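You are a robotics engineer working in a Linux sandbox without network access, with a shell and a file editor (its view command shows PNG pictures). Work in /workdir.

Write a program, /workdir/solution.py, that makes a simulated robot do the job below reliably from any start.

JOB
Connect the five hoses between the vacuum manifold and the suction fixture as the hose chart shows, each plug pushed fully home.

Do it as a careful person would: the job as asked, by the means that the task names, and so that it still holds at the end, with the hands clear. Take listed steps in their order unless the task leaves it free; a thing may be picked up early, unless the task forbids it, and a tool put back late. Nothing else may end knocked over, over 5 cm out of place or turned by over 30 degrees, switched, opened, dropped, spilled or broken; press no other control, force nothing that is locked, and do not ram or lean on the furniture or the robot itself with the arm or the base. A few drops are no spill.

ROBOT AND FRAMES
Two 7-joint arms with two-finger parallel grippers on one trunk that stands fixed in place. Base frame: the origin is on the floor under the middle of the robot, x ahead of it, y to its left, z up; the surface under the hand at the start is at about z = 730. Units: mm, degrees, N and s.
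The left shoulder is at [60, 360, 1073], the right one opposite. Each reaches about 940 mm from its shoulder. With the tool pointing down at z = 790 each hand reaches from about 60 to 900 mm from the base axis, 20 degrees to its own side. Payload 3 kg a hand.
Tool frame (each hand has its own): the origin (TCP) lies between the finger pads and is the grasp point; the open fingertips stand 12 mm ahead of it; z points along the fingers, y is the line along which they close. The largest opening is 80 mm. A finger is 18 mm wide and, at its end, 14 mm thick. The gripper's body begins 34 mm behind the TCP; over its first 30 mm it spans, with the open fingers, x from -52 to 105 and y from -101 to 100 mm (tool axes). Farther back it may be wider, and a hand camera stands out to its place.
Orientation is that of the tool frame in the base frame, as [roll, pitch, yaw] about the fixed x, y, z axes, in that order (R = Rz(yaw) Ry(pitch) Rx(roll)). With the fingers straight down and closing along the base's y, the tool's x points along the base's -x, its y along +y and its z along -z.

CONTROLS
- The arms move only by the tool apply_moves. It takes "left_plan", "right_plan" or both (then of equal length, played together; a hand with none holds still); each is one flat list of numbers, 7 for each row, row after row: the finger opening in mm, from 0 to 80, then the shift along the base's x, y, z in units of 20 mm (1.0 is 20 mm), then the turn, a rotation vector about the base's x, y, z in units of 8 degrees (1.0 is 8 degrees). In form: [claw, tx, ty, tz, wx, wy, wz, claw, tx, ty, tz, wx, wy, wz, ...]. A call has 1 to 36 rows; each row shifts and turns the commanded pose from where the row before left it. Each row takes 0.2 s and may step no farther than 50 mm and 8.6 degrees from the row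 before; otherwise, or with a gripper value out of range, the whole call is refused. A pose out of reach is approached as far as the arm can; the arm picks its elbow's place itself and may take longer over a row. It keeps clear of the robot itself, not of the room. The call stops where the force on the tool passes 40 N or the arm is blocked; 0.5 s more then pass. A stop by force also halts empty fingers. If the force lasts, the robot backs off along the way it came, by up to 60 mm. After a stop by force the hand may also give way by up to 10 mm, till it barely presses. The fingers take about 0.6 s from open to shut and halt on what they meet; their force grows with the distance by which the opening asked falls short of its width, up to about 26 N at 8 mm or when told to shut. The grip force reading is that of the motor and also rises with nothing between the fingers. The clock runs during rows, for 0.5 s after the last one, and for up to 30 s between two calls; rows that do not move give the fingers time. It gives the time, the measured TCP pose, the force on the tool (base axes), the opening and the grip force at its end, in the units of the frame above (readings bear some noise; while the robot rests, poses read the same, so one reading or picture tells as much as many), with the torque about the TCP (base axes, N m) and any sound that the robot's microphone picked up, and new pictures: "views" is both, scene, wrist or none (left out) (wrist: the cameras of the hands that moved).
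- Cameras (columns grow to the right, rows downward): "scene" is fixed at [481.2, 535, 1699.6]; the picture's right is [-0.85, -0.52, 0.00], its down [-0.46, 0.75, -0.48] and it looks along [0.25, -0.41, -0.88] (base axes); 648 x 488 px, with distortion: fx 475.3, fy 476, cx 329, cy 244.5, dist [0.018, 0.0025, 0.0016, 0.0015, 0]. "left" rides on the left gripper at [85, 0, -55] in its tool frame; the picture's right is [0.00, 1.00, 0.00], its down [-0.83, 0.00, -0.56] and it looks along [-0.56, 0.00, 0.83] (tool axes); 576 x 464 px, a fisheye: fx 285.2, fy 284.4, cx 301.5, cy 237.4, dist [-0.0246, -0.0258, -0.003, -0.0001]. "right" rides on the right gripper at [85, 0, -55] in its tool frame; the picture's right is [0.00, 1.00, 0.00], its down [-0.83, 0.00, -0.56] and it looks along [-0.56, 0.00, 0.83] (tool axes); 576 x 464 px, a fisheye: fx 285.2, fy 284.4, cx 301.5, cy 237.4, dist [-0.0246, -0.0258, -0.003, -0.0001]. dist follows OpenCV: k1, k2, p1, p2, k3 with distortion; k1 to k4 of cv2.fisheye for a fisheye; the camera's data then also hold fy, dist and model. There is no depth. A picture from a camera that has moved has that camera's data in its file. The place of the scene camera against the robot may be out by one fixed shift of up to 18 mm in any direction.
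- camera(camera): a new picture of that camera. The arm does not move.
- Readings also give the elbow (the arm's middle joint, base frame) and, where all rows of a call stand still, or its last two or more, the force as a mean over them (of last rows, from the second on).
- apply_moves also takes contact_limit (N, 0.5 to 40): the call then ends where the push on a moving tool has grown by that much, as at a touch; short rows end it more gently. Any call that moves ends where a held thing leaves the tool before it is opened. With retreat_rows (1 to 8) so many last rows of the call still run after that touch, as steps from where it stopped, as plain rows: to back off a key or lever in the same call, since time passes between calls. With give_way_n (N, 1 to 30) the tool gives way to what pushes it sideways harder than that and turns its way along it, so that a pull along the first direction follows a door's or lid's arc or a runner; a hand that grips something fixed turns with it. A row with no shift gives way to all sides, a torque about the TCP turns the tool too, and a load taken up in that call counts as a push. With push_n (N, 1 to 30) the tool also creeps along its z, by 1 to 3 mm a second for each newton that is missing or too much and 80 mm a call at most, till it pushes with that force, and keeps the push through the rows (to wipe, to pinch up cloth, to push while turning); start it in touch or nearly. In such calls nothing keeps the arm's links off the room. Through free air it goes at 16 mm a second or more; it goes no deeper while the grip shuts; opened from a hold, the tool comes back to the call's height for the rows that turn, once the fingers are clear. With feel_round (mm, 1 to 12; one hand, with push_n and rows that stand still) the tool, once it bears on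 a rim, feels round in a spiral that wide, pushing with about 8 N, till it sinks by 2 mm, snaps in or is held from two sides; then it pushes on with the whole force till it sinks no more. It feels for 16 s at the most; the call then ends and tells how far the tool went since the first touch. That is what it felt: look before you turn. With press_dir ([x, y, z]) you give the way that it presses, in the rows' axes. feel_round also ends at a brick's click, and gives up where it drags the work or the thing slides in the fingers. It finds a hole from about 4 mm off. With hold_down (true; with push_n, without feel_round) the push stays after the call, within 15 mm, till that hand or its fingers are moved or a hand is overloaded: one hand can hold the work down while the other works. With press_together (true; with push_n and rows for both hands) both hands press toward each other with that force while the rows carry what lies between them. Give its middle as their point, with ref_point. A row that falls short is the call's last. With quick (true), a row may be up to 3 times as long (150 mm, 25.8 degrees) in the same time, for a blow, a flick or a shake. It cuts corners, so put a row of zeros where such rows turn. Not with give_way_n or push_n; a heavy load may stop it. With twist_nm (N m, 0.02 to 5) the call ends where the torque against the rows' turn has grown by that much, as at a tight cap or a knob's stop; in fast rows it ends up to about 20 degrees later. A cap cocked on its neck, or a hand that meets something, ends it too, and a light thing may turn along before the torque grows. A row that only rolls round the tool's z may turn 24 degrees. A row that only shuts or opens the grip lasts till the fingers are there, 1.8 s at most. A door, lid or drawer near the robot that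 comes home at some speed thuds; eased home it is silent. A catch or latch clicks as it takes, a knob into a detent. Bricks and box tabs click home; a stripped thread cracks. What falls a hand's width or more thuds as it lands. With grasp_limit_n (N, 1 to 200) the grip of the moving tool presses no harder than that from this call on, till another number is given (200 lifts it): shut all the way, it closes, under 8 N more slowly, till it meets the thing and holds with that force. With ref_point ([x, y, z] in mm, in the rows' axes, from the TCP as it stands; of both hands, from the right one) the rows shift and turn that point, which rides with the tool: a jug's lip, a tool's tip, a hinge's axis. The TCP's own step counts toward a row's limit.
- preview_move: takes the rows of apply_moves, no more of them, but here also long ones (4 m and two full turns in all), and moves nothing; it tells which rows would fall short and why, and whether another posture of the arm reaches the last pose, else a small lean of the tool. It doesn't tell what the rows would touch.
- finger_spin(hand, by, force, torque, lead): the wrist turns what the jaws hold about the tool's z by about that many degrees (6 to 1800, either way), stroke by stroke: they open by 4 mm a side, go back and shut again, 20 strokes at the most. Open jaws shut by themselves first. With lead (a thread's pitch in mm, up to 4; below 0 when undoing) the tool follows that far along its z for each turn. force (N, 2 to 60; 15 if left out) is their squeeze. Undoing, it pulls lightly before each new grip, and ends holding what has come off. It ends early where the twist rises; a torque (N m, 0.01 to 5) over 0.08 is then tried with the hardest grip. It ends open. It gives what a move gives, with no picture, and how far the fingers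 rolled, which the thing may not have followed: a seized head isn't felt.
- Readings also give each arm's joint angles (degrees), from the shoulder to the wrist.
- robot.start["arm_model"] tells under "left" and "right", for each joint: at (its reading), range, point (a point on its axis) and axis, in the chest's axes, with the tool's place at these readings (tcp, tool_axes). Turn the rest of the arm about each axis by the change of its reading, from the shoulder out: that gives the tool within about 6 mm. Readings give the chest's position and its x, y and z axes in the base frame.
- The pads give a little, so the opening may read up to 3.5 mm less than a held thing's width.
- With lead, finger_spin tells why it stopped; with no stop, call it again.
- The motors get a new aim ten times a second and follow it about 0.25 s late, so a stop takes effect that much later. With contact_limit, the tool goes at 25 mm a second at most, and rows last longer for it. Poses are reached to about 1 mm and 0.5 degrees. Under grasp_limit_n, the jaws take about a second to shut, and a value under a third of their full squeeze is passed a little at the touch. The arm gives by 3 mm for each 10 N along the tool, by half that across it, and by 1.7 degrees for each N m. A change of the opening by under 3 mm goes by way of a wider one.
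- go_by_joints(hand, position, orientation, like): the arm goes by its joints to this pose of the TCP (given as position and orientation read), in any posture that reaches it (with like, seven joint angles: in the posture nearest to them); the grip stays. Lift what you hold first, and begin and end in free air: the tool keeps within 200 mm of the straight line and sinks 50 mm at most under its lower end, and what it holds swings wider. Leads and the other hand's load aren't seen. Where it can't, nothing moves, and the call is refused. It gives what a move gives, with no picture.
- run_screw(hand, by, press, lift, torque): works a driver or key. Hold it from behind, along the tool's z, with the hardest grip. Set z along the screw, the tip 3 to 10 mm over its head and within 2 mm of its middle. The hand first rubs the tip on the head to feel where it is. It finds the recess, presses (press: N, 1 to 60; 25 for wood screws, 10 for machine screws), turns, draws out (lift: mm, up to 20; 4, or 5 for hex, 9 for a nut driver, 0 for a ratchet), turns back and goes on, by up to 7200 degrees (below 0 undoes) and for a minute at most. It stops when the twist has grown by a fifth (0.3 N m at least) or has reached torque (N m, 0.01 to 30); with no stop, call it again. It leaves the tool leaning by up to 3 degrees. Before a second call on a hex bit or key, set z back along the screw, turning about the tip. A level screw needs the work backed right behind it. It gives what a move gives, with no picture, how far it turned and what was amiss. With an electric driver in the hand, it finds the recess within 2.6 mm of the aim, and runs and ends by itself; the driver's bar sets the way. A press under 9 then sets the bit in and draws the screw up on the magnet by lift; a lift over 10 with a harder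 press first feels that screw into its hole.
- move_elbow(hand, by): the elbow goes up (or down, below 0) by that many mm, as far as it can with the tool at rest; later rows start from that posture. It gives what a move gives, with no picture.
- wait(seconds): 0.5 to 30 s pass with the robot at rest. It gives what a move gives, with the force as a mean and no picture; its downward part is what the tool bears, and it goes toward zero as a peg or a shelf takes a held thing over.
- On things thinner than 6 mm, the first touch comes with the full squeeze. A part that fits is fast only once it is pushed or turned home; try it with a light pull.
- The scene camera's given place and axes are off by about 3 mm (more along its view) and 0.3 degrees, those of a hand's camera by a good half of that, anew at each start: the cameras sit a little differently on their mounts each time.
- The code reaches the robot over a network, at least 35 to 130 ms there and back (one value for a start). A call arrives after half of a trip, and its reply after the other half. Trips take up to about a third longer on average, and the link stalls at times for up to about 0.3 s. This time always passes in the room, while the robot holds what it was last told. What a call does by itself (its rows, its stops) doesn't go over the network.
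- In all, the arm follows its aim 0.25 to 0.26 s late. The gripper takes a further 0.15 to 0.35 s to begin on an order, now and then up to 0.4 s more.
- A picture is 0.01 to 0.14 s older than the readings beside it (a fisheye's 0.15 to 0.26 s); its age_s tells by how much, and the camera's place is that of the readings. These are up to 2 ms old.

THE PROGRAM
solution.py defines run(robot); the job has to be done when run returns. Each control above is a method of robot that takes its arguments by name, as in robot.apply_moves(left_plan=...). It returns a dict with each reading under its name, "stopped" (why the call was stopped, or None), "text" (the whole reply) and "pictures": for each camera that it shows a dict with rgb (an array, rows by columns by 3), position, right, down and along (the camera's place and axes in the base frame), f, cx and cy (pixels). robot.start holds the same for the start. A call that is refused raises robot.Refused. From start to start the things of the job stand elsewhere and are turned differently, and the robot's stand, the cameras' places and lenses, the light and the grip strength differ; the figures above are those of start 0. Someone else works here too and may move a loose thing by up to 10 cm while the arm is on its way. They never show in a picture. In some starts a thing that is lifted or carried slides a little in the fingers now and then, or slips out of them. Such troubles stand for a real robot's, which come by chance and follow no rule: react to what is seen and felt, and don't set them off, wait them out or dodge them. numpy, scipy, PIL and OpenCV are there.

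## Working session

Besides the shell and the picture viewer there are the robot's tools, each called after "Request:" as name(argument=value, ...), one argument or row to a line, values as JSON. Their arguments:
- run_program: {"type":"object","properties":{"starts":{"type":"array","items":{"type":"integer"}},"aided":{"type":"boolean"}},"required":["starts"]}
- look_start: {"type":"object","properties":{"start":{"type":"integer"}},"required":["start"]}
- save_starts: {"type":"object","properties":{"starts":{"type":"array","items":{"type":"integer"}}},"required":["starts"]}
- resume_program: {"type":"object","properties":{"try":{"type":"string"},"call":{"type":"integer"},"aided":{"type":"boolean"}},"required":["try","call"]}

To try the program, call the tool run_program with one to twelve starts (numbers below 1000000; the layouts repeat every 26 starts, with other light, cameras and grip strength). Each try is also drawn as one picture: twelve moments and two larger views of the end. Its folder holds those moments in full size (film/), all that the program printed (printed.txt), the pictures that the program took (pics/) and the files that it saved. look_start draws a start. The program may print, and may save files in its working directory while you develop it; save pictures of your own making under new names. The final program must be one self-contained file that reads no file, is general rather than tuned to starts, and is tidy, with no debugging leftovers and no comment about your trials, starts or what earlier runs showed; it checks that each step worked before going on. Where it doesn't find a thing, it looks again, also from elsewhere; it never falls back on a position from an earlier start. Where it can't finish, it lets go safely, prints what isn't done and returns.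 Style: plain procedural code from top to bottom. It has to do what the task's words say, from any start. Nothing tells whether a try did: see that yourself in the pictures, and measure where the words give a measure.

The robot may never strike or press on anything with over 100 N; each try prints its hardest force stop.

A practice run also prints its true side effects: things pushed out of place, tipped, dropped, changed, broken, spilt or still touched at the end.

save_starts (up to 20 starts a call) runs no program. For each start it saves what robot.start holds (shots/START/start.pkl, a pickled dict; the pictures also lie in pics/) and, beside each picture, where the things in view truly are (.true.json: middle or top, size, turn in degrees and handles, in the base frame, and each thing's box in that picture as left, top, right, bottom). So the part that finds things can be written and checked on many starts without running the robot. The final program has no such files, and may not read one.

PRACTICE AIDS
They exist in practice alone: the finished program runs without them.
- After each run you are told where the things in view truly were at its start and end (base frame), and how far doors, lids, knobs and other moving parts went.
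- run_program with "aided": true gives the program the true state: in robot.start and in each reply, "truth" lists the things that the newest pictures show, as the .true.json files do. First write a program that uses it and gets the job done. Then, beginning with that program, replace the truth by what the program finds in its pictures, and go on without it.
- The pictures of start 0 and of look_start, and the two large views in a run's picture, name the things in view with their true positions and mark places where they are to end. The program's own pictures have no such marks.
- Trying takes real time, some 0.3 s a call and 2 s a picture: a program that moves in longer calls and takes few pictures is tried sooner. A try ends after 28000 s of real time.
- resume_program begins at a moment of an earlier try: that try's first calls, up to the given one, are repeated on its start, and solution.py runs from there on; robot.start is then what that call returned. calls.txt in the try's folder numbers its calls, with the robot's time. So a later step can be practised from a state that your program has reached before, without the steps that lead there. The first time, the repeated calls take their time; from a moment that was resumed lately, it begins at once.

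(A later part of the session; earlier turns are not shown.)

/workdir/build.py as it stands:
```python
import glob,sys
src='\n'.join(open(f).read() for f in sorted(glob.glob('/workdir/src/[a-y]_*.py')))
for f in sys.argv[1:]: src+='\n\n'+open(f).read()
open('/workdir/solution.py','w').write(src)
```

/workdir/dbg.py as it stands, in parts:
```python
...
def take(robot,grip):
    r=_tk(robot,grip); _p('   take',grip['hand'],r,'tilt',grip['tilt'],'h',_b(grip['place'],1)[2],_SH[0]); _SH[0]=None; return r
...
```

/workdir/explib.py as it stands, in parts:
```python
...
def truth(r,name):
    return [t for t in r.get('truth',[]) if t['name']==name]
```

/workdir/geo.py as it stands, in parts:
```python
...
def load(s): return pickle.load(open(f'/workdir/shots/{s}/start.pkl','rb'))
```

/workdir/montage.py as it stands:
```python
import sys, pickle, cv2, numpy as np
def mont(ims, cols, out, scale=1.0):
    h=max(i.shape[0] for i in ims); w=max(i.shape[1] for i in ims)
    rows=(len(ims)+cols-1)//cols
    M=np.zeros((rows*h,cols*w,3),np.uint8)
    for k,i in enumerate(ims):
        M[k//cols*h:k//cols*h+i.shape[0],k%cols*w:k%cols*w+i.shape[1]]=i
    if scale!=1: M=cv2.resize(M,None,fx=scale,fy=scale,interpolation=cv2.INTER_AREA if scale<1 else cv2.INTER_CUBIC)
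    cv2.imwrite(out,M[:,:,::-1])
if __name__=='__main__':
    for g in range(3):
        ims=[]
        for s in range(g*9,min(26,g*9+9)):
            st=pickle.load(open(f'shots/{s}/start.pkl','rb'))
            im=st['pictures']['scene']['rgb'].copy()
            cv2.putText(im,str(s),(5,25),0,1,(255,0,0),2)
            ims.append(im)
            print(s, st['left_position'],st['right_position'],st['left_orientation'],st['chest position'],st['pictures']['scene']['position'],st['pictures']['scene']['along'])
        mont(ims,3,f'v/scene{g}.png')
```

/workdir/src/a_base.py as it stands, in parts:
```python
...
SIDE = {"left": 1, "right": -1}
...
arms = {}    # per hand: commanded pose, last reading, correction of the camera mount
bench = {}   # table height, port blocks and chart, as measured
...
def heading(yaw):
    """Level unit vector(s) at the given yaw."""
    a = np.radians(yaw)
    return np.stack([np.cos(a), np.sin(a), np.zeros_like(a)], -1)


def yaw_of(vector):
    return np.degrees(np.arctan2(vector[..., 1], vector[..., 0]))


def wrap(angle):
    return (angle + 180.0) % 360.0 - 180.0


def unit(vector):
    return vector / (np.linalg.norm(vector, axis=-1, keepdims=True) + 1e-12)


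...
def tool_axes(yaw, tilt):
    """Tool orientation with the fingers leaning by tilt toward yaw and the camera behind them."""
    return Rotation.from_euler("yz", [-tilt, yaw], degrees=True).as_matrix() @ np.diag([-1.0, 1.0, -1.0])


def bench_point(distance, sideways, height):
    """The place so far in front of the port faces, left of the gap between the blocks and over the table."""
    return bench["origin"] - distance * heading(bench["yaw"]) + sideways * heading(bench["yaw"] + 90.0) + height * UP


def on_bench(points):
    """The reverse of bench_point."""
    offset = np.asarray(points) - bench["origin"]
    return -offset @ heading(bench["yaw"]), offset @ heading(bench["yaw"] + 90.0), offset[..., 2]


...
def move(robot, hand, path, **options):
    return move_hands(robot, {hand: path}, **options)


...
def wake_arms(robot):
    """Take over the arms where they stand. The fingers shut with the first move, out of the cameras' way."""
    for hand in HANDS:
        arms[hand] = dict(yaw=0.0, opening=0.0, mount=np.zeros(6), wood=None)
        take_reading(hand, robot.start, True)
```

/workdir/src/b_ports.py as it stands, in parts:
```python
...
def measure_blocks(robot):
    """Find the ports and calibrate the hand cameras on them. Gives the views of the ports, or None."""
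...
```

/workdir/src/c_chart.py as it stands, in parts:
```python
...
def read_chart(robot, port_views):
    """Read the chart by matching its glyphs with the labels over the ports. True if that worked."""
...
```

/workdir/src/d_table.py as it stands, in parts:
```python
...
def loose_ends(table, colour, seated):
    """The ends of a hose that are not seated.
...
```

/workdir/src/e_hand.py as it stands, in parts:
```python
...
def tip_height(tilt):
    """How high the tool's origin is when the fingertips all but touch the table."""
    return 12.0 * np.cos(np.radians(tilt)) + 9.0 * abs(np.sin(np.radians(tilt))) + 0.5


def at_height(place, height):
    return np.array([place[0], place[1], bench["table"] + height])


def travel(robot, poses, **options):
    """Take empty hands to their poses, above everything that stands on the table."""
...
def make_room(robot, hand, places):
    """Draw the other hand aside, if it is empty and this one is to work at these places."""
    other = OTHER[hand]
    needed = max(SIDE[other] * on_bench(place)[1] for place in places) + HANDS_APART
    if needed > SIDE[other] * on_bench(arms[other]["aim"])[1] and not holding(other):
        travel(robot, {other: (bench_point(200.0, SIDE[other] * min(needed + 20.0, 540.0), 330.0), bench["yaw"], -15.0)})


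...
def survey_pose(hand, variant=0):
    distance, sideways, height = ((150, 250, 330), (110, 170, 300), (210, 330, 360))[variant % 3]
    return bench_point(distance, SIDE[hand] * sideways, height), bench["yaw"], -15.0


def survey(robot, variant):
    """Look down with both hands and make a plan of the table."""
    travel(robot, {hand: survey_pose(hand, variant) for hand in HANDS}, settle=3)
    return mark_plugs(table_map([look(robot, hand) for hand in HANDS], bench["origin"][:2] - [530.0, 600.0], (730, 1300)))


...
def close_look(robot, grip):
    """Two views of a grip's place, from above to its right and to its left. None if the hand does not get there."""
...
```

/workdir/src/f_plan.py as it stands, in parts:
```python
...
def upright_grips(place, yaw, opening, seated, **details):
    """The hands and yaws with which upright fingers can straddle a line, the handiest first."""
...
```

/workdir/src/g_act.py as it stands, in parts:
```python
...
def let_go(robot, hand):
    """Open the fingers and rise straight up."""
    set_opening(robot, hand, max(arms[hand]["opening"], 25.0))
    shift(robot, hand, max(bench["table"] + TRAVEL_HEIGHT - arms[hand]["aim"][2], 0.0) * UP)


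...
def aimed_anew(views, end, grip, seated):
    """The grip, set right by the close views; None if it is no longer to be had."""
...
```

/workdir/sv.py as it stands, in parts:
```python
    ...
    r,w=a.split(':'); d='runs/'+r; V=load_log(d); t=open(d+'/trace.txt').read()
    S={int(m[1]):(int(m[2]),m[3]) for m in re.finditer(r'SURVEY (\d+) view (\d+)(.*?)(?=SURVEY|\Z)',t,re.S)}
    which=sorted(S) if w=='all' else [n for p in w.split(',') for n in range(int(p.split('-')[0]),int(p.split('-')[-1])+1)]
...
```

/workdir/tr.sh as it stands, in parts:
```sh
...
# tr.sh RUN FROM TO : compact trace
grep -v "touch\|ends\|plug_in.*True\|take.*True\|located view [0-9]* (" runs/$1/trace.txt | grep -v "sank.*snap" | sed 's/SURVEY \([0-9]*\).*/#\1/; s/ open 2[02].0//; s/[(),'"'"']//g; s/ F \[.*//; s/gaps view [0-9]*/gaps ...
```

View /workdir/v/a.png

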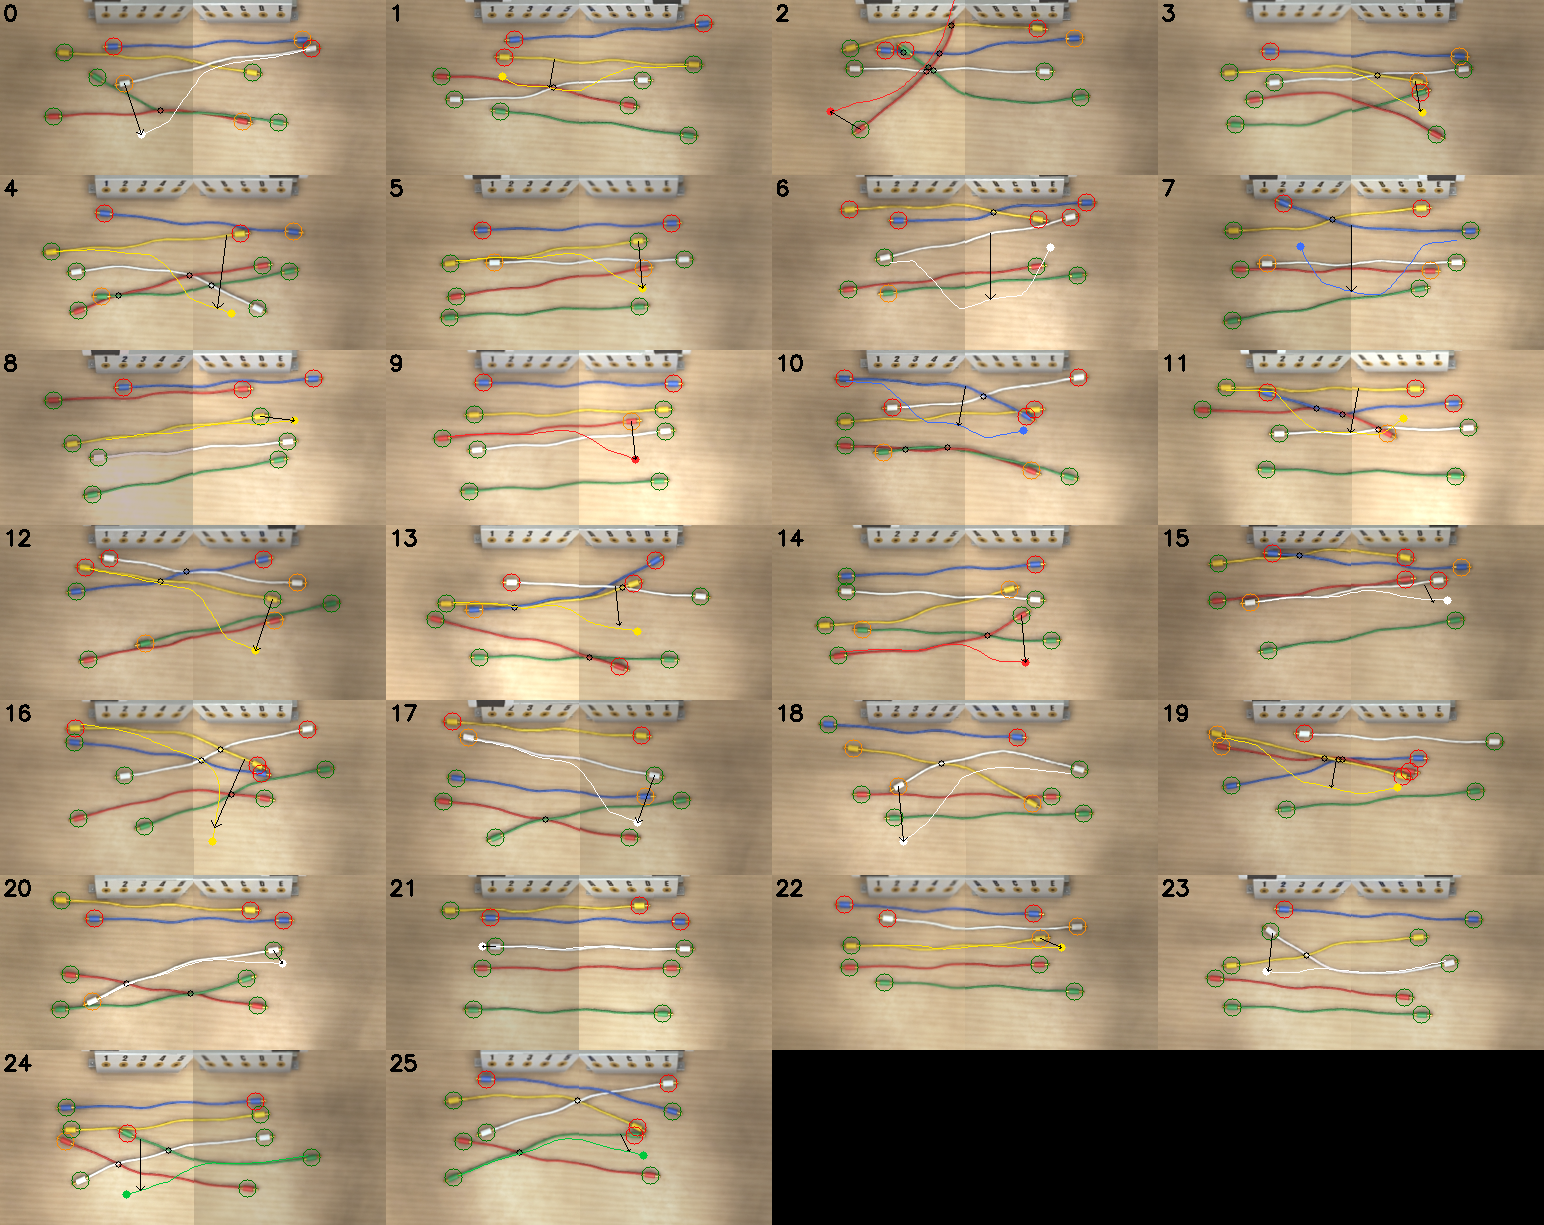

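```bash
cd /workdir && sed -n 30,36p runs/012_start5/calls.txt | cut -c1-300; grep -B2 SHORT runs/012_*/trace.txt | grep -v "ends\|SURVEY\|^--" | cut -c6-190 | sed 's/\/trace.txt//; s/ F \[.*//' | head -70; python3 -c "
import pickle,numpy as np
s=pickle.load(open('shots/0/start.pkl','rb'))
for j in s['arm_model']['right']['joints'] if isinstance(s['arm_model']['right'],dict) and 'joints' in s['arm_model']['right'] else [s['arm_model']['right']]: print(j)
"
```

```text
30 51.7 s camera
31 53.6 s apply_moves
32 53.7 s camera
33 55.7 s apply_moves
34 57.7 s apply_moves
35 59.5 s apply_moves
36 60.7 s apply_moves
012_start15- shift ('left', 'blue') left len 200.0 open 20.0 [47, 23, 12] 79 to [247, 23] 79
012_start15:     . left [10.6, 14.5, 190.3] SHORT 54
012_start15- shift ('left', 'blue') left len 200.0 open 20.0 [47, 23, 12] 79 to [247, 23] 79
012_start15:     . left [9.3, 16.9, 189.8] SHORT 54
012_start15- shift ('left', 'blue') left len 200.0 open 20.0 [47, 23, 12] 80 to [247, 23] 80
012_start15:     . left [9.3, 14.4, 188.3] SHORT 51
012_start15- shift ('left', 'blue') left len 200.0 open 20.0 [47, 23, 12] 79 to [247, 23] 79
012_start15:     . left [10.0, 13.3, 188.0] SHORT 51
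012_start16-   take left True tilt 18.0 h 14.7 ('shut', 14.8, 'at', [186.4, 336.4, 14.4])
012_start16-   located view 86 ([367.5, -140.7, 8.5], 'moved', [0.1, -0.4], -1)
012_start16:     . right [364.7, -137.3, 116.0] SHORT 85
012_start16:     . right [364.6, -137.4, 115.2] SHORT 101
012_start16-   take left True tilt 18.0 h 14.7 ('shut', 14.6, 'at', [179.4, 276.7, 14.2])
012_start16-   located view 126 ([284.7, -208.6, 9.3], 'moved', [0.6, -0.1], 2)
012_start16:     . right [281.8, -203.9, 95.9] SHORT 65
012_start16:     . right [282.1, -203.3, 61.6] SHORT 47
012_start16-   take left True tilt 18.0 h 14.7 ('shut', 14.6, 'at', [180.5, 276.4, 14.2])
012_start16-   located view 134 ([284.4, -208.7, 9.0], 'moved', [0.5, -0.1], 0)
012_start16:     . right [281.4, -204.4, 62.0] SHORT 31
012_start16:     . right [281.6, -204.3, 59.0] SHORT 44
012_start16-   take left True tilt 18.0 h 14.7 ('shut', 15.1, 'at', [154.2, 238.7, 14.0])
012_start16-   located view 150 ([313.3, -239.7, 8.6], 'moved', [1.5, -0.2], 0)
012_start16:     . right [309.4, -235.4, 51.6] SHORT 21
012_start16:     . right [309.5, -235.6, 48.5] SHORT 34
012_start19-   take left True tilt 18.0 h 14.7 ('shut', 14.8, 'at', [167.2, 274.5, 15.2])
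012_start19-   located view 101 ([320.0, -218.2, 9.1], 'moved', [0.5, 0.9], -2)
012_start19:     . right [317.6, -233.1, 140.4] SHORT 19
012_start19:     . right [317.2, -226.0, 93.8] SHORT 64
012_start19:     . right [317.1, -226.0, 93.0] SHORT 79
012_start19:     . right [317.2, -226.0, 93.0] SHORT 87
012_start2- shift ('right', 'blue') right len 150.0 open 20.0 [190, -226, 12] -60 to [259, -266] -60
012_start2-   take right True tilt 0.0 h 12.5 ('shut', 8.7, 'at', [193.8, -224.6, 12.5])
012_start2:     . right [259.6, -258.0, 107.4] SHORT 8
012_start2:     . right [263.3, -273.5, 31.7] SHORT 10
012_start2- connect blue [('left', 'left', 102), ('right', 'right', -59)]
012_start2:     . left [468.8, 117.6, 138.9] SHORT 33
012_start2-     . right [17.9, -64.1, 49.5] it sank and bears again, or is held from two sides [5.4, 0.1, 1.5]
012_start2-   AGAIN right yellow False ('shut', 14.3, 'at', [27.9, -64.4, 48.0])
012_start2:     . left [34.5, 182.3, 186.1] SHORT 9
012_start2-     . left [180.7, 86.7, 102.1] the force on the tool passed its limit at 61 N (the readings
012_start2-     . left [182.2, 87.1, 102.8] the force on the tool passed its limit at 46 N (the readings
012_start2:     . left [180.5, 88.3, 170.0] SHORT 10
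012_start2-     . left [202.5, 162.2, 334.3] the held thing left the tool pop
012_start2-   take right False tilt 0.0 h 12.5 ('shut', 0.4, 'at', [126.4, -172.0, 13.4])
012_start2:     . left [148.4, 242.7, 324.9] SHORT 9
012_start5-   take left True tilt 18.0 h 14.7 ('shut', 15.2, 'at', [168.1, 293.9, 14.6])
012_start5-   located view 97 ([302.1, -198.7, 9.5], 'moved', [-0.1, 0.2], -1)
012_start5:     . right [299.3, -196.9, 101.5] SHORT 71
012_start5:     . right [299.0, -197.4, 97.8] SHORT 83
012_start9- shift ('right', 'blue') right len 260.0 open 38.0 [42, -6, 12] 85 to [298, 39] 85
012_start9:     . right [-4.4, -29.9, 183.1] SHORT 43
{'at': [5.24, 0.23, 4.31, 108.56, -0.02, 71.22, 9.57], 'range': [[-164.0, 164.0], [-99.0, 99.0], [-164.0, 164.0], [6.0, 174.0], [-164.0, 164.0], [-33.0, 179.0], [-209.0, 119.0]], 'point': [[60.0, -360.0, 0.0], [60.0, -360.0, 0.0], [61.3, -359.9, 316.0], [142.6, -346.2, 315.7], [527.3, -281.5, 270.1], [527.3, -281.5, 270.1], [614.1, -266.9, 163.1]], 'axis': [[0.0, 0.0, 1.0], [-0.0913, 0.9958, 0.0], [0.004, 0.0004, 1.0], [-0.1658, 0.9862, 0.0003], [0.9336, 0.157, -0.322], [-0.1659, 0.9861, 0.0], [0.0, 0.0, -1.0]], 'slides': [False, False, False, False, False, False, False], 'tcp': [614.1, -266.9, 63.1], 'tool_axes': [[-1.0, 0.0003, 0.0], [0.0003, 1.0, 0.0], [0.0, 0.0, -1.0]]}
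```

```bash
cd /workdir && grep -B6 "SHORT" runs/012_start{16,19,5}/trace.txt | grep "connect" | cut -c6-200; cat > x_reach.py <<'E'
def run(robot):
    wake_arms(robot)
    bench.update(origin=np.array(ORIGIN),yaw=0.0,table=ORIGIN[2])
    def rep(tag):
        r=arms['right']['reply']; print(tag,np.round(on_bench(arms['right']['at'])),round(arms['right']['yaw']),r['right_joint angles'],r['right_elbow'],r['stopped'])
    for leftpose in ((bench_point(186,336,60),100.,18.),(bench_point(200,540,330),0.,-15.)):
      for d,s,yaw in ((365,-137,-109),(282,-204,-131),(317,-226,-125)):
        travel(robot,{'right':survey_pose('right')}); travel(robot,{'left':leftpose})
        travel(robot,{'right':(bench_point(d,s,140),yaw,18.)},settle=2); rep('above')
        a=arms['right']; print(robot.preview_move(right_plan=[0,0,0,-1,0,0,0]*5)['text'][:500])
        move(robot,'right',[(bench_point(d,s,40),yaw,18.)],step=25.,settle=2); rep('low')
E
python3 - <<'E'
import pickle
L,b,a=pickle.load(open('/workdir/runs/012_start16/log.pkl','rb'))
print(b['origin'],b['yaw'])
s=open('/workdir/x_reach.py').read()
open('/workdir/x_reach.py','w').write('ORIGIN=%s\n'%b['origin'].round(1).tolist()+s)
E
python3 build.py x_reach.py
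```

```text
012_start16/trace.txt- connect yellow [('left', 'left', 90), ('right', 'right', -109)]
012_start16/trace.txt- connect yellow [('left', 'left', 104), ('right', 'right', -123)]
012_start16/trace.txt- connect yellow [('left', 'left', 104), ('right', 'right', -124)]
012_start16/trace.txt- connect yellow [('left', 'left', 78), ('right', 'right', -131)]
012_start19/trace.txt- connect yellow [('left', 'left', 84), ('right', 'right', -120)]
012_start5/trace.txt- connect yellow [('left', 'left', 94), ('right', 'right', -123)]
[805.28819868  14.97611081 730.29840386] 0.15219962629017098
```

Request:
run_program(
  starts=[16],
  aided=true,
)

```text
start 16: the program ran to its end; ended at 89 s after 30 calls; force stops 0; side effects: none; picture: runs/013_start16/film.png
truly, at the start (base frame, mm): red hose middle [589.0, 77.0, 735.0]; red hose plug middle [536.0, 339.0, 738.0], turned -166.0 degrees; red hose plug middle [591.0, -189.0, 738.0], turned -24.0 degrees; yellow hose middle [764.0, 84.0, 736.0]; yellow hose plug middle [788.0, 350.0, 738.0], turned -179.0 degrees; yellow hose plug middle [683.0, -169.0, 738.0], turned -44.0 degrees; green hose middle [603.0, -97.0, 734.0]; green hose plug middle [513.0, 156.0, 738.0], turned 138.0 degrees; green hose plug middle [673.0, -356.0, 738.0], turned 10.0 degrees; blue hose middle [711.0, 85.0, 734.0]; blue hose plug middle [749.0, 351.0, 738.0], turned -1.0 degrees; blue hose plug middle [661.0, -179.0, 738.0], turned 162.0 degrees; white hose middle [720.0, -48.0, 735.0]; white hose plug middle [654.0, 212.0, 738.0], turned -172.0 degrees; white hose plug middle [785.0, -307.0, 738.0], turned 8.0 degrees
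truly, at the end (base frame, mm): red hose middle [589.0, 77.0, 735.0]; red hose plug middle [536.0, 339.0, 738.0], turned -166.0 degrees; red hose plug middle [591.0, -189.0, 738.0], turned -24.0 degrees; yellow hose middle [764.0, 84.0, 736.0]; yellow hose plug middle [788.0, 350.0, 738.0], turned -179.0 degrees; yellow hose plug middle [683.0, -169.0, 738.0], turned -44.0 degrees; green hose middle [603.0, -97.0, 734.0]; green hose plug middle [513.0, 156.0, 738.0], turned 138.0 degrees; green hose plug middle [673.0, -356.0, 738.0], turned 10.0 degrees; blue hose middle [711.0, 85.0, 734.0]; blue hose plug middle [749.0, 351.0, 738.0], turned -1.0 degrees; blue hose plug middle [661.0, -179.0, 738.0], turned 162.0 degrees; white hose middle [720.0, -48.0, 735.0]; white hose plug middle [654.0, 212.0, 738.0], turned -172.0 degrees; white hose plug middle [785.0, -307.0, 738.0], turned 8.0 degrees
above [ 365. -136.  140.] -109 [117.8, 73.3, -85.0, 131.4, 62.1, 78.3, 101.4] [-8.5, -52.4, 1158.5] None
every row is in reach
low [ 364. -138.   40.] -109 [113.0, 77.5, -72.0, 129.1, 72.2, 70.8, 101.2] [9.6, -40.4, 1116.7] None
above [ 282. -204.  140.] -131 [97.0, 72.2, -83.1, 121.5, 61.2, 81.5, 112.7] [103.6, -47.6, 1159.0] None
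every row is in reach
low [ 281. -205.   40.] -131 [92.9, 77.8, -72.1, 119.3, 70.0, 74.8, 112.6] [122.5, -38.7, 1115.8] None
above [ 319. -226.  140.] -125 [103.8, 71.8, -84.4, 130.6, 61.2, 78.0, 104.7] [68.4, -46.6, 1162.3] None
every row is in reach
low [ 316. -226.   40.] -125 [98.2, 75.6, -71.4, 127.8, 70.3, 70.4, 105.2] [93.6, -40.8, 1127.6] None
above [ 365. -136.  139.] -109 [117.7, 70.6, -84.1, 131.8, 60.7, 76.0, 102.2] [-3.8, -55.8, 1167.7] None
every row is in reach
low [ 365. -137.   41.] -109 [112.2, 74.5, -70.9, 129.5, 70.2, 68.0, 102.5] [14.4, -41.8, 1133.2] None
above [ 281. -205.  140.] -131 [96.5, 69.7, -82.0, 121.6, 59.2, 79.6, 113.4] [106.3, -53.7, 1171.9] None
every row is in reach
low [ 284. -203.   40.] -131 [92.5, 75.4, -70.9, 119.6, 67.9, 72.9, 113.4] [124.9, -42.8, 1125.1] None
above [ 318. -228.  140.] -125 [103.2, 68.6, -83.6, 130.8, 59.0, 75.7, 105.5] [70.3, -53.0, 1180.4] None
every row is in reach
low [ 317. -226.   40.] -125 [97.9, 73.5, -70.5, 128.3, 69.3, 68.2, 105.6] [91.9, -43.2, 1135.2] None
```

```bash
cd /workdir && cat > t7.py <<'E'
exec(open('dev.py').read())
import re
rows=[]
for d in sorted(glob.glob('runs/012_start*')):
    L,b,a=pickle.load(open(d+'/log.pkl','rb')); bench.update(b); t=open(d+'/trace.txt').read()
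    for m in re.finditer(r'located view (\d+) \(\[([-\d.]+), ([-\d.]+),[^\n]*\n(.*?)take (\w+) (\w+) tilt ([\d.]+)',t,re.S):
        if 'SURVEY' in m[4]: continue
        h,v,p,R=L[int(m[1])]; yaw=wrap(yaw_of(R[:,1])-90); tilt=float(m[7]); place=bench_point(float(m[2]),float(m[3]),15)
        w=place-210*tool_axes(yaw,tilt)[:,2]-[60,SIDE[h]*360,0]
        rows.append((SIDE[h]*(yaw-yaw_of(w)),np.hypot(*w[:2]),h[0],tilt,'SHORT' in m[4],SIDE[h]*yaw_of(w)))
for r in sorted(rows)[-32:]: print('%.0f r%.0f %s t%.0f %s b%.0f'%r,end=' | ')
E
python3 t7.py; python3 -c "
import pickle
s=pickle.load(open('/workdir/shots/0/start.pkl','rb'));print(s['arm_model']['left']['range'])
import glob
for d in sorted(glob.glob('/workdir/runs/01[01]_start*')): print(pickle.load(open(d+'/log.pkl','rb'))[1]['origin'].round(),end='')"
```

```text
117 r593 l t18 False b-12 | 117 r586 l t18 False b-15 | 119 r587 l t18 False b-15 | 120 r576 r t0 False b-31 | 120 r602 r t18 False b-17 | 122 r471 r t18 False b-35 | 123 r488 l t18 False b-21 | 125 r614 r t18 False b-27 | 126 r498 r t0 False b-20 | 128 r648 r t0 False b-49 | 129 r506 l t18 False b-20 | 130 r509 r t0 False b-23 | 131 r510 r t0 False b-23 | 132 r557 r t18 False b-28 | 133 r551 r t18 False b-37 | 134 r480 r t18 False b-37 | 139 r537 l t18 False b-30 | 140 r543 r t18 False b-20 | 141 r526 r t18 False b-27 | 143 r349 l t18 False b-41 | 143 r606 r t18 False b-42 | 144 r407 l t0 False b-32 | 144 r477 r t18 False b-25 | 145 r496 r t18 True b-36 | 147 r549 r t18 False b-26 | 147 r544 r t18 True b-24 | 147 r543 r t18 True b-24 | 149 r532 r t18 True b-26 | 152 r509 r t18 False b-21 | 152 r509 r t18 True b-21 | 153 r485 r t18 True b-33 | 153 r454 l t18 False b-44 | [[-164.0, 164.0], [-99.0, 99.0], [-164.0, 164.0], [6.0, 174.0], [-164.0, 164.0], [-33.0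, 179.0], [-209.0, 119.0]]
[806.  16. 730.][706.  15. 731.][806.  16. 730.][806.  65. 730.][806.  14. 730.][805.  15. 730.][806.  15. 730.][806.  16. 730.][755.  65. 730.][805.  15. 731.][805.  15. 729.][805.  14. 731.][706.  14. 731.][756.  64. 730.][756.  15. 731.][707.  65. 730.][806.  15. 730.][806.  64. 731.]
```

```bash
cd /workdir && cat > t8.py <<'E'
exec(open('dev.py').read())
import re
def plugs_at(TR,n,c):
    out=[]
    for k in (n,n+1):
        for x in TR[k] or []:
            if x['name']==c+' hose plug':
                p=np.array(x.get('middle'),float)
                if all(np.linalg.norm(p-q)>3 for q in out): out.append(p)
    return out
rows=[]
for d in sorted(glob.glob('runs/012_start*')):
    L,b,a=pickle.load(open(d+'/log.pkl','rb')); bench.update(b); t=open(d+'/trace.txt').read(); TR,ST=pickle.load(open(d+'/truth.pkl','rb'))
    S=[(int(m[1]),int(m[2]),m[3]) for m in re.finditer(r'SURVEY (\d+) view (\d+)(.*?)(?=SURVEY|\Z)',t,re.S)]
    for (n,v,x),(n2,v2,_) in zip(S,S[1:]):
        m=re.search(r"shift \('(\w+)', '(\w+)'\) (\w+) len (\S+) open (\S+) \[(-?\d+), (-?\d+), \d+\] (\S+) to \[(-?\d+), (-?\d+)\] (\S+)",x)
        if not m or 'True' not in x or '40 N' in x or 'left the' in x or any(c==m[2] for s,c in ST[n][0]): continue
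        A,B=plugs_at(TR,v,m[2]),plugs_at(TR,v2,m[2])
        if len(A)!=2 or len(B)!=2: continue
        f=lambda P:[np.array(on_bench(p)[:2]) for p in sorted(P,key=lambda p:-SIDE[m[1]]*p[1])]
        A,B=f(A),f(B); l=float(m[4]); g=np.array([float(m[6]),float(m[7])]); G=np.array([float(m[9]),float(m[10])])
        rows.append((l,d[14:]+'#%d'%n,g,G,float(m[8]),float(m[11]),A,B,m[5]))
pickle.dump(rows,open('shifts.pkl','wb'))
r0=lambda v:str(np.round(v).astype(int).tolist()).replace(' ','')
for l,n,g,G,y0,y1,A,B,o in sorted(rows,key=lambda r:r[0]):
    u=unit(G-A[1]); pred=G+l*u
    print(n,'l%d'%l,'pull',r0(G-g),'turn%d'%(y1-y0),'plug',r0(B[0]-A[0]),'far',r0(B[1]-A[1]),'err',r0(B[0]-pred),'span %d>%d'%(np.linalg.norm(A[0]-A[1]),np.linalg.norm(B[0]-B[1])),o if o not in('20.0','22.0') else '')
E
python3 t8.py
```

```text
(no output)
```

```bash
cd /workdir && python3 -c "
import pickle
TR,ST=pickle.load(open('runs/012_start5/truth.pkl','rb'))
print([ (k,type(v).__name__) for k,v in TR.items()][10:14]); print(str(TR[11])[:700])"
```

```text
[(10, 'list'), (11, 'list'), (12, 'list'), (13, 'list')]
[{'name': 'red hose', 'centre': [566.0, 97.0, 734.0], 'corners': [[603.0, -145.0, 738.0], [530.0, 340.0, 738.0], [530.0, 340.0, 738.0], [603.0, -145.0, 738.0]], 'top_z': 738.0}, {'name': 'red hose plug', 'centre': [526.0, 363.0, 738.0], 'size': [16.0, 16.0, 52.0], 'yaw': 30.0, 'tilt': 90, 'foot_top_z': [730.0, 746.0]}, {'name': 'red hose plug', 'centre': [606.0, -169.0, 738.0], 'size': [16.0, 16.0, 52.0], 'yaw': 20.0, 'tilt': 90, 'foot_top_z': [730.0, 746.0]}, {'name': 'yellow hose', 'centre': [651.0, 113.0, 734.0], 'corners': [[680.0, -131.0, 738.0], [622.0, 356.0, 738.0], [622.0, 356.0, 738.0], [680.0, -131.0, 738.0]], 'top_z': 738.0}, {'name': 'yellow hose plug', 'centre': [620.0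, 380.0, 
```

```bash
cd /workdir && sed -i "s/x.get('middle')/x['centre']/" t8.py && python3 t8.py
```

```text
15#15 l0 pull [60,12] turn16 plug [59,16] far [0,6] err [-3,6] span 536>531 
15#17 l0 pull [60,-11] turn-13 plug [47,-1] far [-38,-1] err [-12,7] span 487>487 
15#18 l0 pull [36,72] turn2 plug [18,49] far [-65,23] err [-19,-19] span 487>513 
15#21 l0 pull [60,-60] turn-16 plug [50,-41] far [-49,-29] err [-7,14] span 536>531 
15#23 l0 pull [84,0] turn-22 plug [76,9] far [-8,-6] err [-9,6] span 531>515 
16#2 l0 pull [-72,-60] turn51 plug [-70,-61] far [-11,24] err [5,-2] span 489>525 
16#3 l0 pull [60,36] turn8 plug [63,37] far [-10,-2] err [5,-3] span 525>534 
16#5 l0 pull [120,-24] turn2 plug [122,-23] far [10,-57] err [2,-4] span 536>537 
16#11 l0 pull [60,-24] turn-17 plug [61,-25] far [0,-1] err [-2,-2] span 535>536 
16#17 l0 pull [-72,-36] turn22 plug [-71,-36] far [-1,9] err [4,-3] span 491>517 
16#19 l0 pull [60,12] turn14 plug [58,13] far [-36,5] err [-3,5] span 505>501 
16#20 l0 pull [36,-72] turn-1 plug [36,-70] far [-49,-74] err [2,-1] span 501>507 
16#23 l0 pull [84,12] turn20 plug [83,14] far [-34,23] err [-1,6] span 506>487 
16#24 l0 pull [72,-48] turn-10 plug [64,-54] far [-111,-52] err [-7,-9] span 487>514 
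19#2 l0 pull [72,24] turn4 plug [79,14] far [5,-5] err [5,-14] span 528>536 
19#9 l0 pull [84,-60] turn-17 plug [89,-58] far [9,-82] err [3,-3] span 536>528 
19#10 l0 pull [97,-72] turn16 plug [103,-74] far [-2,-133] err [8,-5] span 530>531 
19#13 l0 pull [-48,-60] turn19 plug [-46,-63] far [13,-23] err [2,-5] span 536>537 
19#16 l0 pull [-48,59] turn-19 plug [-39,63] far [26,12] err [5,4] span 537>536 
19#20 l0 pull [-84,-24] turn24 plug [-85,-25] far [-4,16] err [0,-3] span 508>530 
19#21 l0 pull [60,12] turn15 plug [61,14] far [-9,17] err [0,6] span 530>523 
2#1 l0 pull [-60,84] turn-23 plug [-58,86] far [38,-38] err [4,6] span 507>514 
2#3 l0 pull [24,-36] turn-6 plug [22,-36] far [-2,-38] err [-2,-3] span 538>536 
2#5 l0 pull [168,-120] turn-56 plug [167,-123] far [2,-2] err [-2,-2] span 515>536 
2#6 l0 pull [132,12] turn36 plug [130,15] far [-1,-10] err [-4,8] span 525>537 
2#8 l0 pull [108,-24] turn-1 plug [108,-26] far [-31,-18] err [0,-7] span 526>512 
2#12 l0 pull [48,-37] turn-9 plug [54,-34] far [2,7] err [8,7] span 536>535 
2#17 l0 pull [-132,-60] turn27 plug [-134,-62] far [27,34] err [-4,-3] span 362>396 
2#33 l0 pull [-36,-72] turn-9 plug [-36,-73] far [1,10] err [-3,0] span 232>308 
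2#34 l0 pull [84,12] turn-22 plug [86,8] far [1,1] err [-1,-3] span 308>319 
2#35 l0 pull [-84,-24] turn14 plug [-83,-25] far [1,3] err [-2,-1] span 319>329 
2#36 l0 pull [-84,-12] turn11 plug [-84,-14] far [6,7] err [-3,-1] span 329>354 
5#1 l0 pull [132,-12] turn-32 plug [132,-14] far [-6,-26] err [0,-5] span 537>527 
9#1 l0 pull [108,-12] turn-27 plug [110,-10] far [-3,-18] err [1,-3] span 538>532 
9#2 l0 pull [132,-1] turn-33 plug [133,-1] far [-6,-24] err [1,-4] span 538>530 
15#1 l40 pull [48,-24] turn-12 plug [54,-26] far [-3,-23] err [-4,-4] span 537>537 28.0
16#1 l40 pull [180,85] turn-74 plug [207,95] far [-9,-55] err [23,3] span 529>489 
19#8 l40 pull [24,12] turn7 plug [30,13] far [3,4] err [-4,2] span 531>536 
19#12 l40 pull [-60,60] turn-22 plug [-71,70] far [8,8] err [-6,14] span 537>527 
5#11 l40 pull [-132,-60] turn37 plug [-155,-66] far [-3,-14] err [-12,-6] span 537>529 
5#12 l40 pull [24,12] turn6 plug [27,11] far [2,9] err [4,3] span 537>537 
15#10 l50 pull [108,1] turn-29 plug [137,-3] far [-4,-6] err [3,-3] span 531>533 
5#5 l60 pull [48,12] turn-12 plug [72,25] far [-10,-18] err [16,6] span 537>536 
15#2 l80 pull [156,-24] turn-37 plug [184,-24] far [-34,-47] err [-4,-6] span 538>536 
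16#7 l80 pull [60,24] turn17 plug [62,24] far [-3,2] err [-8,0] span 537>536 
5#7 l80 pull [72,36] turn4 plug [63,31] far [-12,-13] err [-16,-12] span 538>533 
2#32 l90 pull [71,-60] turn-61 plug [61,-148] far [0,3] err [-138,50] span 73>232 
19#14 l100 pull [72,36] turn21 plug [97,51] far [-15,15] err [2,11] span 537>528 
5#6 l100 pull [-48,-36] turn16 plug [-66,-47] far [11,-6] err [3,8] span 536>538 
16#9 l110 pull [156,13] turn-52 plug [-12,-152] far [82,-267] err [-303,-111] span 388>343 
19#3 l120 pull [228,-23] turn29 plug [280,-31] far [13,27] err [-13,12] span 537>536 
19#5 l140 pull [79,14] turn0 plug [56,17] far [16,-13] err [-87,-11] span 530>507 
16#6 l150 pull [134,78] turn0 plug [143,89] far [16,35] err [-83,-38] span 527>511 
2#14 l150 pull [69,-40] turn0 plug [75,-47] far [3,-12] err [-30,11] span 537>533 
2#30 l170 pull [95,0] turn0 plug [59,-54] far [37,58] err [-224,-85] span 430>316 
5#3 l170 pull [80,0] turn0 plug [193,-20] far [9,-19] err [-44,-11] span 494>527 
19#1 l190 pull [79,14] turn0 plug [46,10] far [15,-9] err [-67,-19] span 538>528 
2#7 l190 pull [108,-20] turn0 plug [33,-40] far [23,18] err [-164,2] span 536>479 
2#13 l210 pull [160,-92] turn0 plug [60,-17] far [4,28] err [-181,111] span 535>537 
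15#8 l240 pull [167,-30] turn0 plug [80,-72] far [39,30] err [-268,-2] span 534>431 
5#8 l250 pull [70,40] turn0 plug [46,32] far [29,-1] err [-113,-83] span 533>514 
9#4 l250 pull [256,-45] turn0 plug [137,-92] far [105,22] err [-315,38] span 538>424 28.0
16#4 l260 pull [242,42] turn0 plug [97,143] far [61,-7] err [-369,53] span 536>382 
5#2 l260 pull [159,-59] turn0 plug [59,-76] far [76,-33] err [-254,41] span 537>494 
2#16 l270 pull [80,0] turn0 plug [38,47] far [35,-66] err [-263,-44] span 458>362 
19#6 l420 pull [80,0] turn0 plug [-13,17] far [86,2] err [-401,-84] span 529>525 
15#14 l450 pull [75,28] turn0 plug [-46,47] far [111,24] err [-401,-158] span 535>509 
15#7 l470 pull [225,130] turn0 plug [58,177] far [214,132] err [-623,-554] span 533>516 
2#4 l470 pull [121,70] turn0 plug [80,127] far [126,70] err [-783,-363] span 532>515 
2#2 l490 pull [226,130] turn0 plug [-9,221] far [232,131] err [-736,-575] span 533>532 
```

```bash
cd /workdir && cat > x_lift.py <<'E'
def run(robot):
    wake_arms(robot)
    port_views = measure_blocks(robot); read_chart(robot, port_views)
    def rep(tag,c):
        r=robot.camera(camera='scene')
        P=[np.round(on_bench(np.array(x['centre'],float))).astype(int).tolist()+[x['tilt']] for x in r['truth'] if x['name']==c+' hose plug']
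        print(tag,np.round(on_bench(arms['left']['at'])).astype(int).tolist(),P,arms['left']['reply']['left_force'])
    for c,i,hs,dd in (('green',26,(120,180,240,300),-100),('green',19,(180,260,340),100),('green',26,(180,),-100),('green',26,(220,),100)):
        table=survey(robot,0); ends=loose_ends(table,c,set())
        line=ends[0]['line']; place=at_height(line[i],tip_height(0)); yaw=yaw_of(line[i-2]-line[i+2])
        g=[g for g in upright_grips(place,yaw,20.,(),widths=(2.5,14.),length=10.*i,aside=np.zeros(3)) if g['hand']=='left'][0]
        make_room(robot,'left',[place]); views=close_look(robot,g); g=aimed_anew(views,ends[0],g,())
        if not g or not take(robot,g): print('no grip'); continue
        rep('start',c)
        for h in hs:
            move(robot,'left',[(at_height(g['place'],h),g['yaw'],0.)],step=20.,settle=3); rep('h%d'%h,c)
        goal=g['place']-dd*heading(bench['yaw'])
        move(robot,'left',[(at_height(goal,hs[-1]),g['yaw'],0.)],step=15.,settle=4); rep('moved',c)
        for h in (120,20):
            move(robot,'left',[(at_height(goal,h),g['yaw'],0.)],step=15.,settle=2); rep('h%d'%h,c)
        let_go(robot,'left'); rep('end',c)
E
python3 build.py x_lift.py
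```

```text
(no output)
```

Request:
run_program(
  starts=[9],
  aided=true,
)

```text
start 9: the program ran to its end; ended at 187 s after 130 calls; force stops 1, the hardest at 40 N; side effects: none; picture: runs/014_start9/film.png
truly, at the start (base frame, mm): red hose middle [593.0, 182.0, 734.0]; red hose plug middle [570.0, 450.0, 738.0], turned 27.0 degrees; red hose plug middle [617.0, -86.0, 738.0], turned 16.0 degrees; yellow hose middle [643.0, 95.0, 734.0]; yellow hose plug middle [636.0, 364.0, 738.0], turned 11.0 degrees; yellow hose plug middle [650.0, -174.0, 738.0], turned 65.0 degrees; green hose middle [436.0, 106.0, 734.0]; green hose plug middle [422.0, 375.0, 738.0], turned 8.0 degrees; green hose plug middle [450.0, -162.0, 738.0], turned 173.0 degrees; blue hose middle [723.0, 68.0, 734.0]; blue hose plug middle [726.0, 337.0, 738.0], turned 13.0 degrees; blue hose plug middle [721.0, -201.0, 738.0], turned 11.0 degrees; white hose middle [564.0, 87.0, 734.0]; white hose plug middle [537.0, 355.0, 738.0], turned 10.0 degrees; white hose plug middle [590.0, -180.0, 738.0], turned 175.0 degrees
truly, at the end (base frame, mm): red hose middle [593.0, 182.0, 734.0]; red hose plug middle [570.0, 450.0, 738.0], turned 27.0 degrees; red hose plug middle [617.0, -86.0, 738.0], turned 16.0 degrees; yellow hose middle [643.0, 95.0, 734.0]; yellow hose plug middle [636.0, 364.0, 738.0], turned 11.0 degrees; yellow hose plug middle [650.0, -174.0, 738.0], turned 65.0 degrees; green hose middle [415.0, 117.0, 737.0]; green hose plug middle [543.0, 354.0, 738.0], turned 152.0 degrees; green hose plug middle [326.0, -135.0, 738.0], turned -13.0 degrees; blue hose middle [723.0, 68.0, 734.0]; blue hose plug middle [726.0, 337.0, 738.0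], turned 13.0 degrees; blue hose plug middle [721.0, -201.0, 738.0], turned 11.0 degrees; white hose middle [570.0, 81.0, 734.0]; white hose plug middle [562.0, 349.0, 738.0], turned 164.0 degrees; white hose plug middle [593.0, -187.0, 738.0], turned 17.0 degrees
start [320, 47, 13] [[335, 309, 9, 90], [305, -228, 9, 90]] [0.5, 0.0, 0.8]
h120 [320, 48, 120] [[333, 285, 12, 74], [300, -207, 12, 74]] [-0.2, -0.3, -0.6]
h180 [320, 49, 180] [[347, 254, 21, 48], [288, -172, 21, 46]] [0.0, -1.1, -1.4]
h240 [320, 48, 240] [[351, 179, 27, 17], [291, -106, 26, 19]] [-0.2, 0.3, -0.2]
h300 [321, 48, 299] [[343, 159, 76, 11], [295, -56, 62, 5]] [0.4, -0.1, -1.4]
moved [218, 49, 300] [[229, 168, 79, 13], [181, -67, 68, 10]] [0.7, 0.1, 0.0]
h120 [219, 48, 120] [[255, 285, 13, 72], [179, -206, 13, 70]] [-1.0, -0.5, -0.8]
h20 [221, 47, 19] [[262, 307, 9, 90], [178, -226, 9, 90]] [0.4, 0.5, 0.0]
end [223, 47, 179] [[262, 307, 9, 90], [178, -226, 9, 90]] [0.4, 0.6, -0.7]
start [231, 117, 13] [[262, 307, 9, 90], [178, -226, 9, 90]] [0.6, -0.9, 0.2]
h180 [234, 116, 179] [[250, 234, 36, 25], [183, -178, 11, 75]] [0.0, 0.9, -0.4]
h260 [233, 117, 260] [[249, 239, 120, 27], [196, -89, 12, 74]] [-0.5, 0.9, 0.4]
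h340 [232, 117, 340] [[251, 237, 198, 26], [230, 26, 31, 4]] [0.0, 0.3, -0.1]
moved [333, 117, 342] [[349, 236, 199, 25], [292, -6, 43, 9]] [-0.2, -0.4, 0.1]
h120 [333, 116, 119] [[361, 277, 19, 54], [562, -53, -14, 61]] [0.9, -1.3, 0.6]
h20 [333, 116, 19] [[361, 306, 9, 91], [572, -59, -19, 63]] [-0.4, 0.9, -0.7]
end [331, 117, 180] [[350, 314, 10, 94], [572, -61, -19, 63]] [1.0, 0.5, -0.3]
start [342, 61, 14] [[347, 315, 10, 92], [572, -62, -17, 65]] [0.3, 0.7, -0.1]
h180 [342, 61, 182] [[286, 255, 20, 51], [518, -58, 18, 48]] [0.5, 0.3, -1.1]
moved [243, 63, 179] [[237, 261, 19, 53], [386, -103, 21, 48]] [0.6, -0.4, -0.4]
h120 [243, 61, 120] [[237, 293, 11, 75], [399, -138, 14, 69]] [-1.0, -0.9, -0.7]
h20 [243, 62, 21] [[237, 316, 9, 90], [406, -160, 9, 90]] [-0.2, 0.0, -0.1]
end [244, 62, 176] [[237, 317, 9, 91], [407, -160, 10, 94]] [-0.5, 0.1, -1.0]
start [243, 61, 14] [[237, 317, 9, 91], [407, -160, 10, 94]] [-0.4, 0.4, 0.1]
h220 [243, 62, 220] [[213, 221, 25, 32], [331, -102, 25, 31]] [0.6, -0.1, 0.1]
moved [342, 60, 221] [[245, 192, 25, 28], [350, -111, 25, 30]] [0.0, -0.3, 0.4]
h120 [344, 62, 119] [[218, 266, 12, 74], [414, -182, 13, 72]] [-0.4, 0.0, 0.3]
h20 [345, 60, 20] [[214, 288, 9, 90], [429, -202, 9, 90]] [0.7, -0.1, -0.8]
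end [347, 61, 181] [[214, 288, 9, 90], [429, -202, 9, 90]] [0.1, 0.1, -0.8]
```

```bash
cd /workdir && for s in 9 19 15; do grep -h "sank\|AGAIN\|gaps\|plug_in" runs/012_start$s/trace.txt | sed 's/it sank and bears again, or is held from two sides//; s/ F \[.*//' | grep -B3 -A2 AGAIN | cut -c1-150; grep gaps runs/012_start$s/trace.txt | tail -1; python3 - <<E
import pickle,numpy as np
TR,ST=pickle.load(open('runs/012_start$s/truth.pkl','rb'))
k=max(TR); print(sorted({(x['centre'][1],x['name'][0],x['centre'][0],x['centre'][2],x['tilt']) for j in (k-1,k) for x in TR[j] if 'plug' in x['name']},reverse=True))
E
done
```

```text
     . left [23.8, 109.0, 47.1]  [3.4, -0.7, 0.1]
     . left [21.2, 109.8, 47.3]  [2.7, -0.1, 0.1] snap
   AGAIN left blue True ('shut', 15.0, 'at', [23.9, 110.0, 47.3])
   plug_in left blue True
     . right [22.2, -154.9, 48.3]  [8.7, -0.2, 0.6]
     . right [18.3, -155.5, 46.5]  [4.7, -0.1, 0.1] snap
   AGAIN right blue True ('shut', 14.5, 'at', [22.9, -155.1, 46.5])
   plug_in right blue True
  gaps view 33 lb:-0.25 rb:-0.75
  gaps view 73 lb:-0.5 lg:-0.5 lr:-1.0 lw:-0.25 ly:-0.5 rb:-0.5 rg:-1.5 rr:-1.25 rw:-1.5 ry:-0.5
[(310.0, 'r', 746.0, 770.0, 90), (265.0, 'y', 746.0, 770.0, 90), (220.0, 'g', 746.0, 770.0, 90), (175.0, 'b', 746.0, 770.0, 90), (130.0, 'w', 746.0, 770.0, 90), (0.0, 'y', 746.0, 770.0, 90), (-45.0, 'r', 746.0, 770.0, 90), (-90.0, 'b', 745.0, 770.0, 90), (-135.0, 'g', 746.0, 770.0, 89), (-180.0, 'w', 746.0, 770.0, 90)]
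     . left [23.6, 110.6, 45.3]  [10.8, 0.3, -0.5]
     . left [20.1, 110.8, 46.8]  [3.4, 0.3, 0.2] snap
   AGAIN left blue True ('shut', 14.8, 'at', [23.7, 110.2, 46.5])
   plug_in left blue True
     . right [18.6, -154.3, 47.8]  [10.2, 0.5, 0.2] snap
--
  gaps view 113 lb:1.0 lg:0.0 lr:0.0 lw:0.25 rb:0.25 rg:0.0 rr:0.25 rw:0.5
     . left [22.4, 200.1, 49.3]  [2.9, 0.1, 2.2]
     . left [22.4, 199.9, 46.8]  [1.9, -0.1, 0.0] snap
   AGAIN left yellow True ('shut', 15.0, 'at', [24.2, 200.0, 46.5])
   plug_in left yellow True
     . right [23.7, -64.8, 47.8]  [10.3, 1.2, 2.5]
     . right [19.0, -64.9, 46.8]  [5.1, 0.2, 0.1] snap
   AGAIN right yellow True ('shut', 15.2, 'at', [24.6, -65.2, 46.8])
   plug_in right yellow True
  gaps view 131 lb:0.75 lg:-0.25 lr:-0.5 lw:0.0 ly:1.25 rb:0.25 rg:0.25 rr:0.0 rw:0.75 ry:0.75
  gaps view 131 lb:0.75 lg:-0.25 lr:-0.5 lw:0.0 ly:1.25 rb:0.25 rg:0.25 rr:0.0 rw:0.75 ry:0.75
[(310.0, 'r', 746.0, 770.0, 90), (265.0, 'y', 745.0, 770.0, 90), (219.0, 'g', 746.0, 770.0, 90), (175.0, 'b', 745.0, 770.0, 91), (130.0, 'w', 746.0, 770.0, 91), (0.0, 'y', 746.0, 770.0, 89), (-45.0, 'r', 746.0, 770.0, 90), (-90.0, 'b', 746.0, 770.0, 91), (-135.0, 'g', 746.0, 770.0, 90), (-180.0, 'w', 746.0, 770.0, 90)]
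   plug_in left blue True
     . right [24.0, -154.3, 47.8]  [8.5, -0.1, 0.1]
     . right [18.8, -155.2, 46.6]  [5.1, -0.1, 0.0] snap
   AGAIN right blue True ('shut', 15.0, 'at', [23.9, -155.1, 46.7])
   plug_in right blue True
  gaps view 139 lb:-0.5 lg:-1.0 lr:-1.5 lw:-0.5 ly:-0.75 rb:-1.25 rg:-1.25 rr:-1.0 rw:-1.75 ry:-0.5
  gaps view 139 lb:-0.5 lg:-1.0 lr:-1.5 lw:-0.5 ly:-0.75 rb:-1.25 rg:-1.25 rr:-1.0 rw:-1.75 ry:-0.5
[(260.0, 'r', 796.0, 770.0, 91), (215.0, 'y', 796.0, 770.0, 90), (169.0, 'g', 796.0, 770.0, 90), (125.0, 'b', 796.0, 770.0, 90), (80.0, 'w', 796.0, 770.0, 91), (-51.0, 'y', 796.0, 770.0, 90), (-95.0, 'r', 796.0, 770.0, 90), (-140.0, 'b', 796.0, 770.0, 89), (-185.0, 'g', 796.0, 770.0, 90), (-230.0, 'w', 796.0, 770.0, 91)]
```

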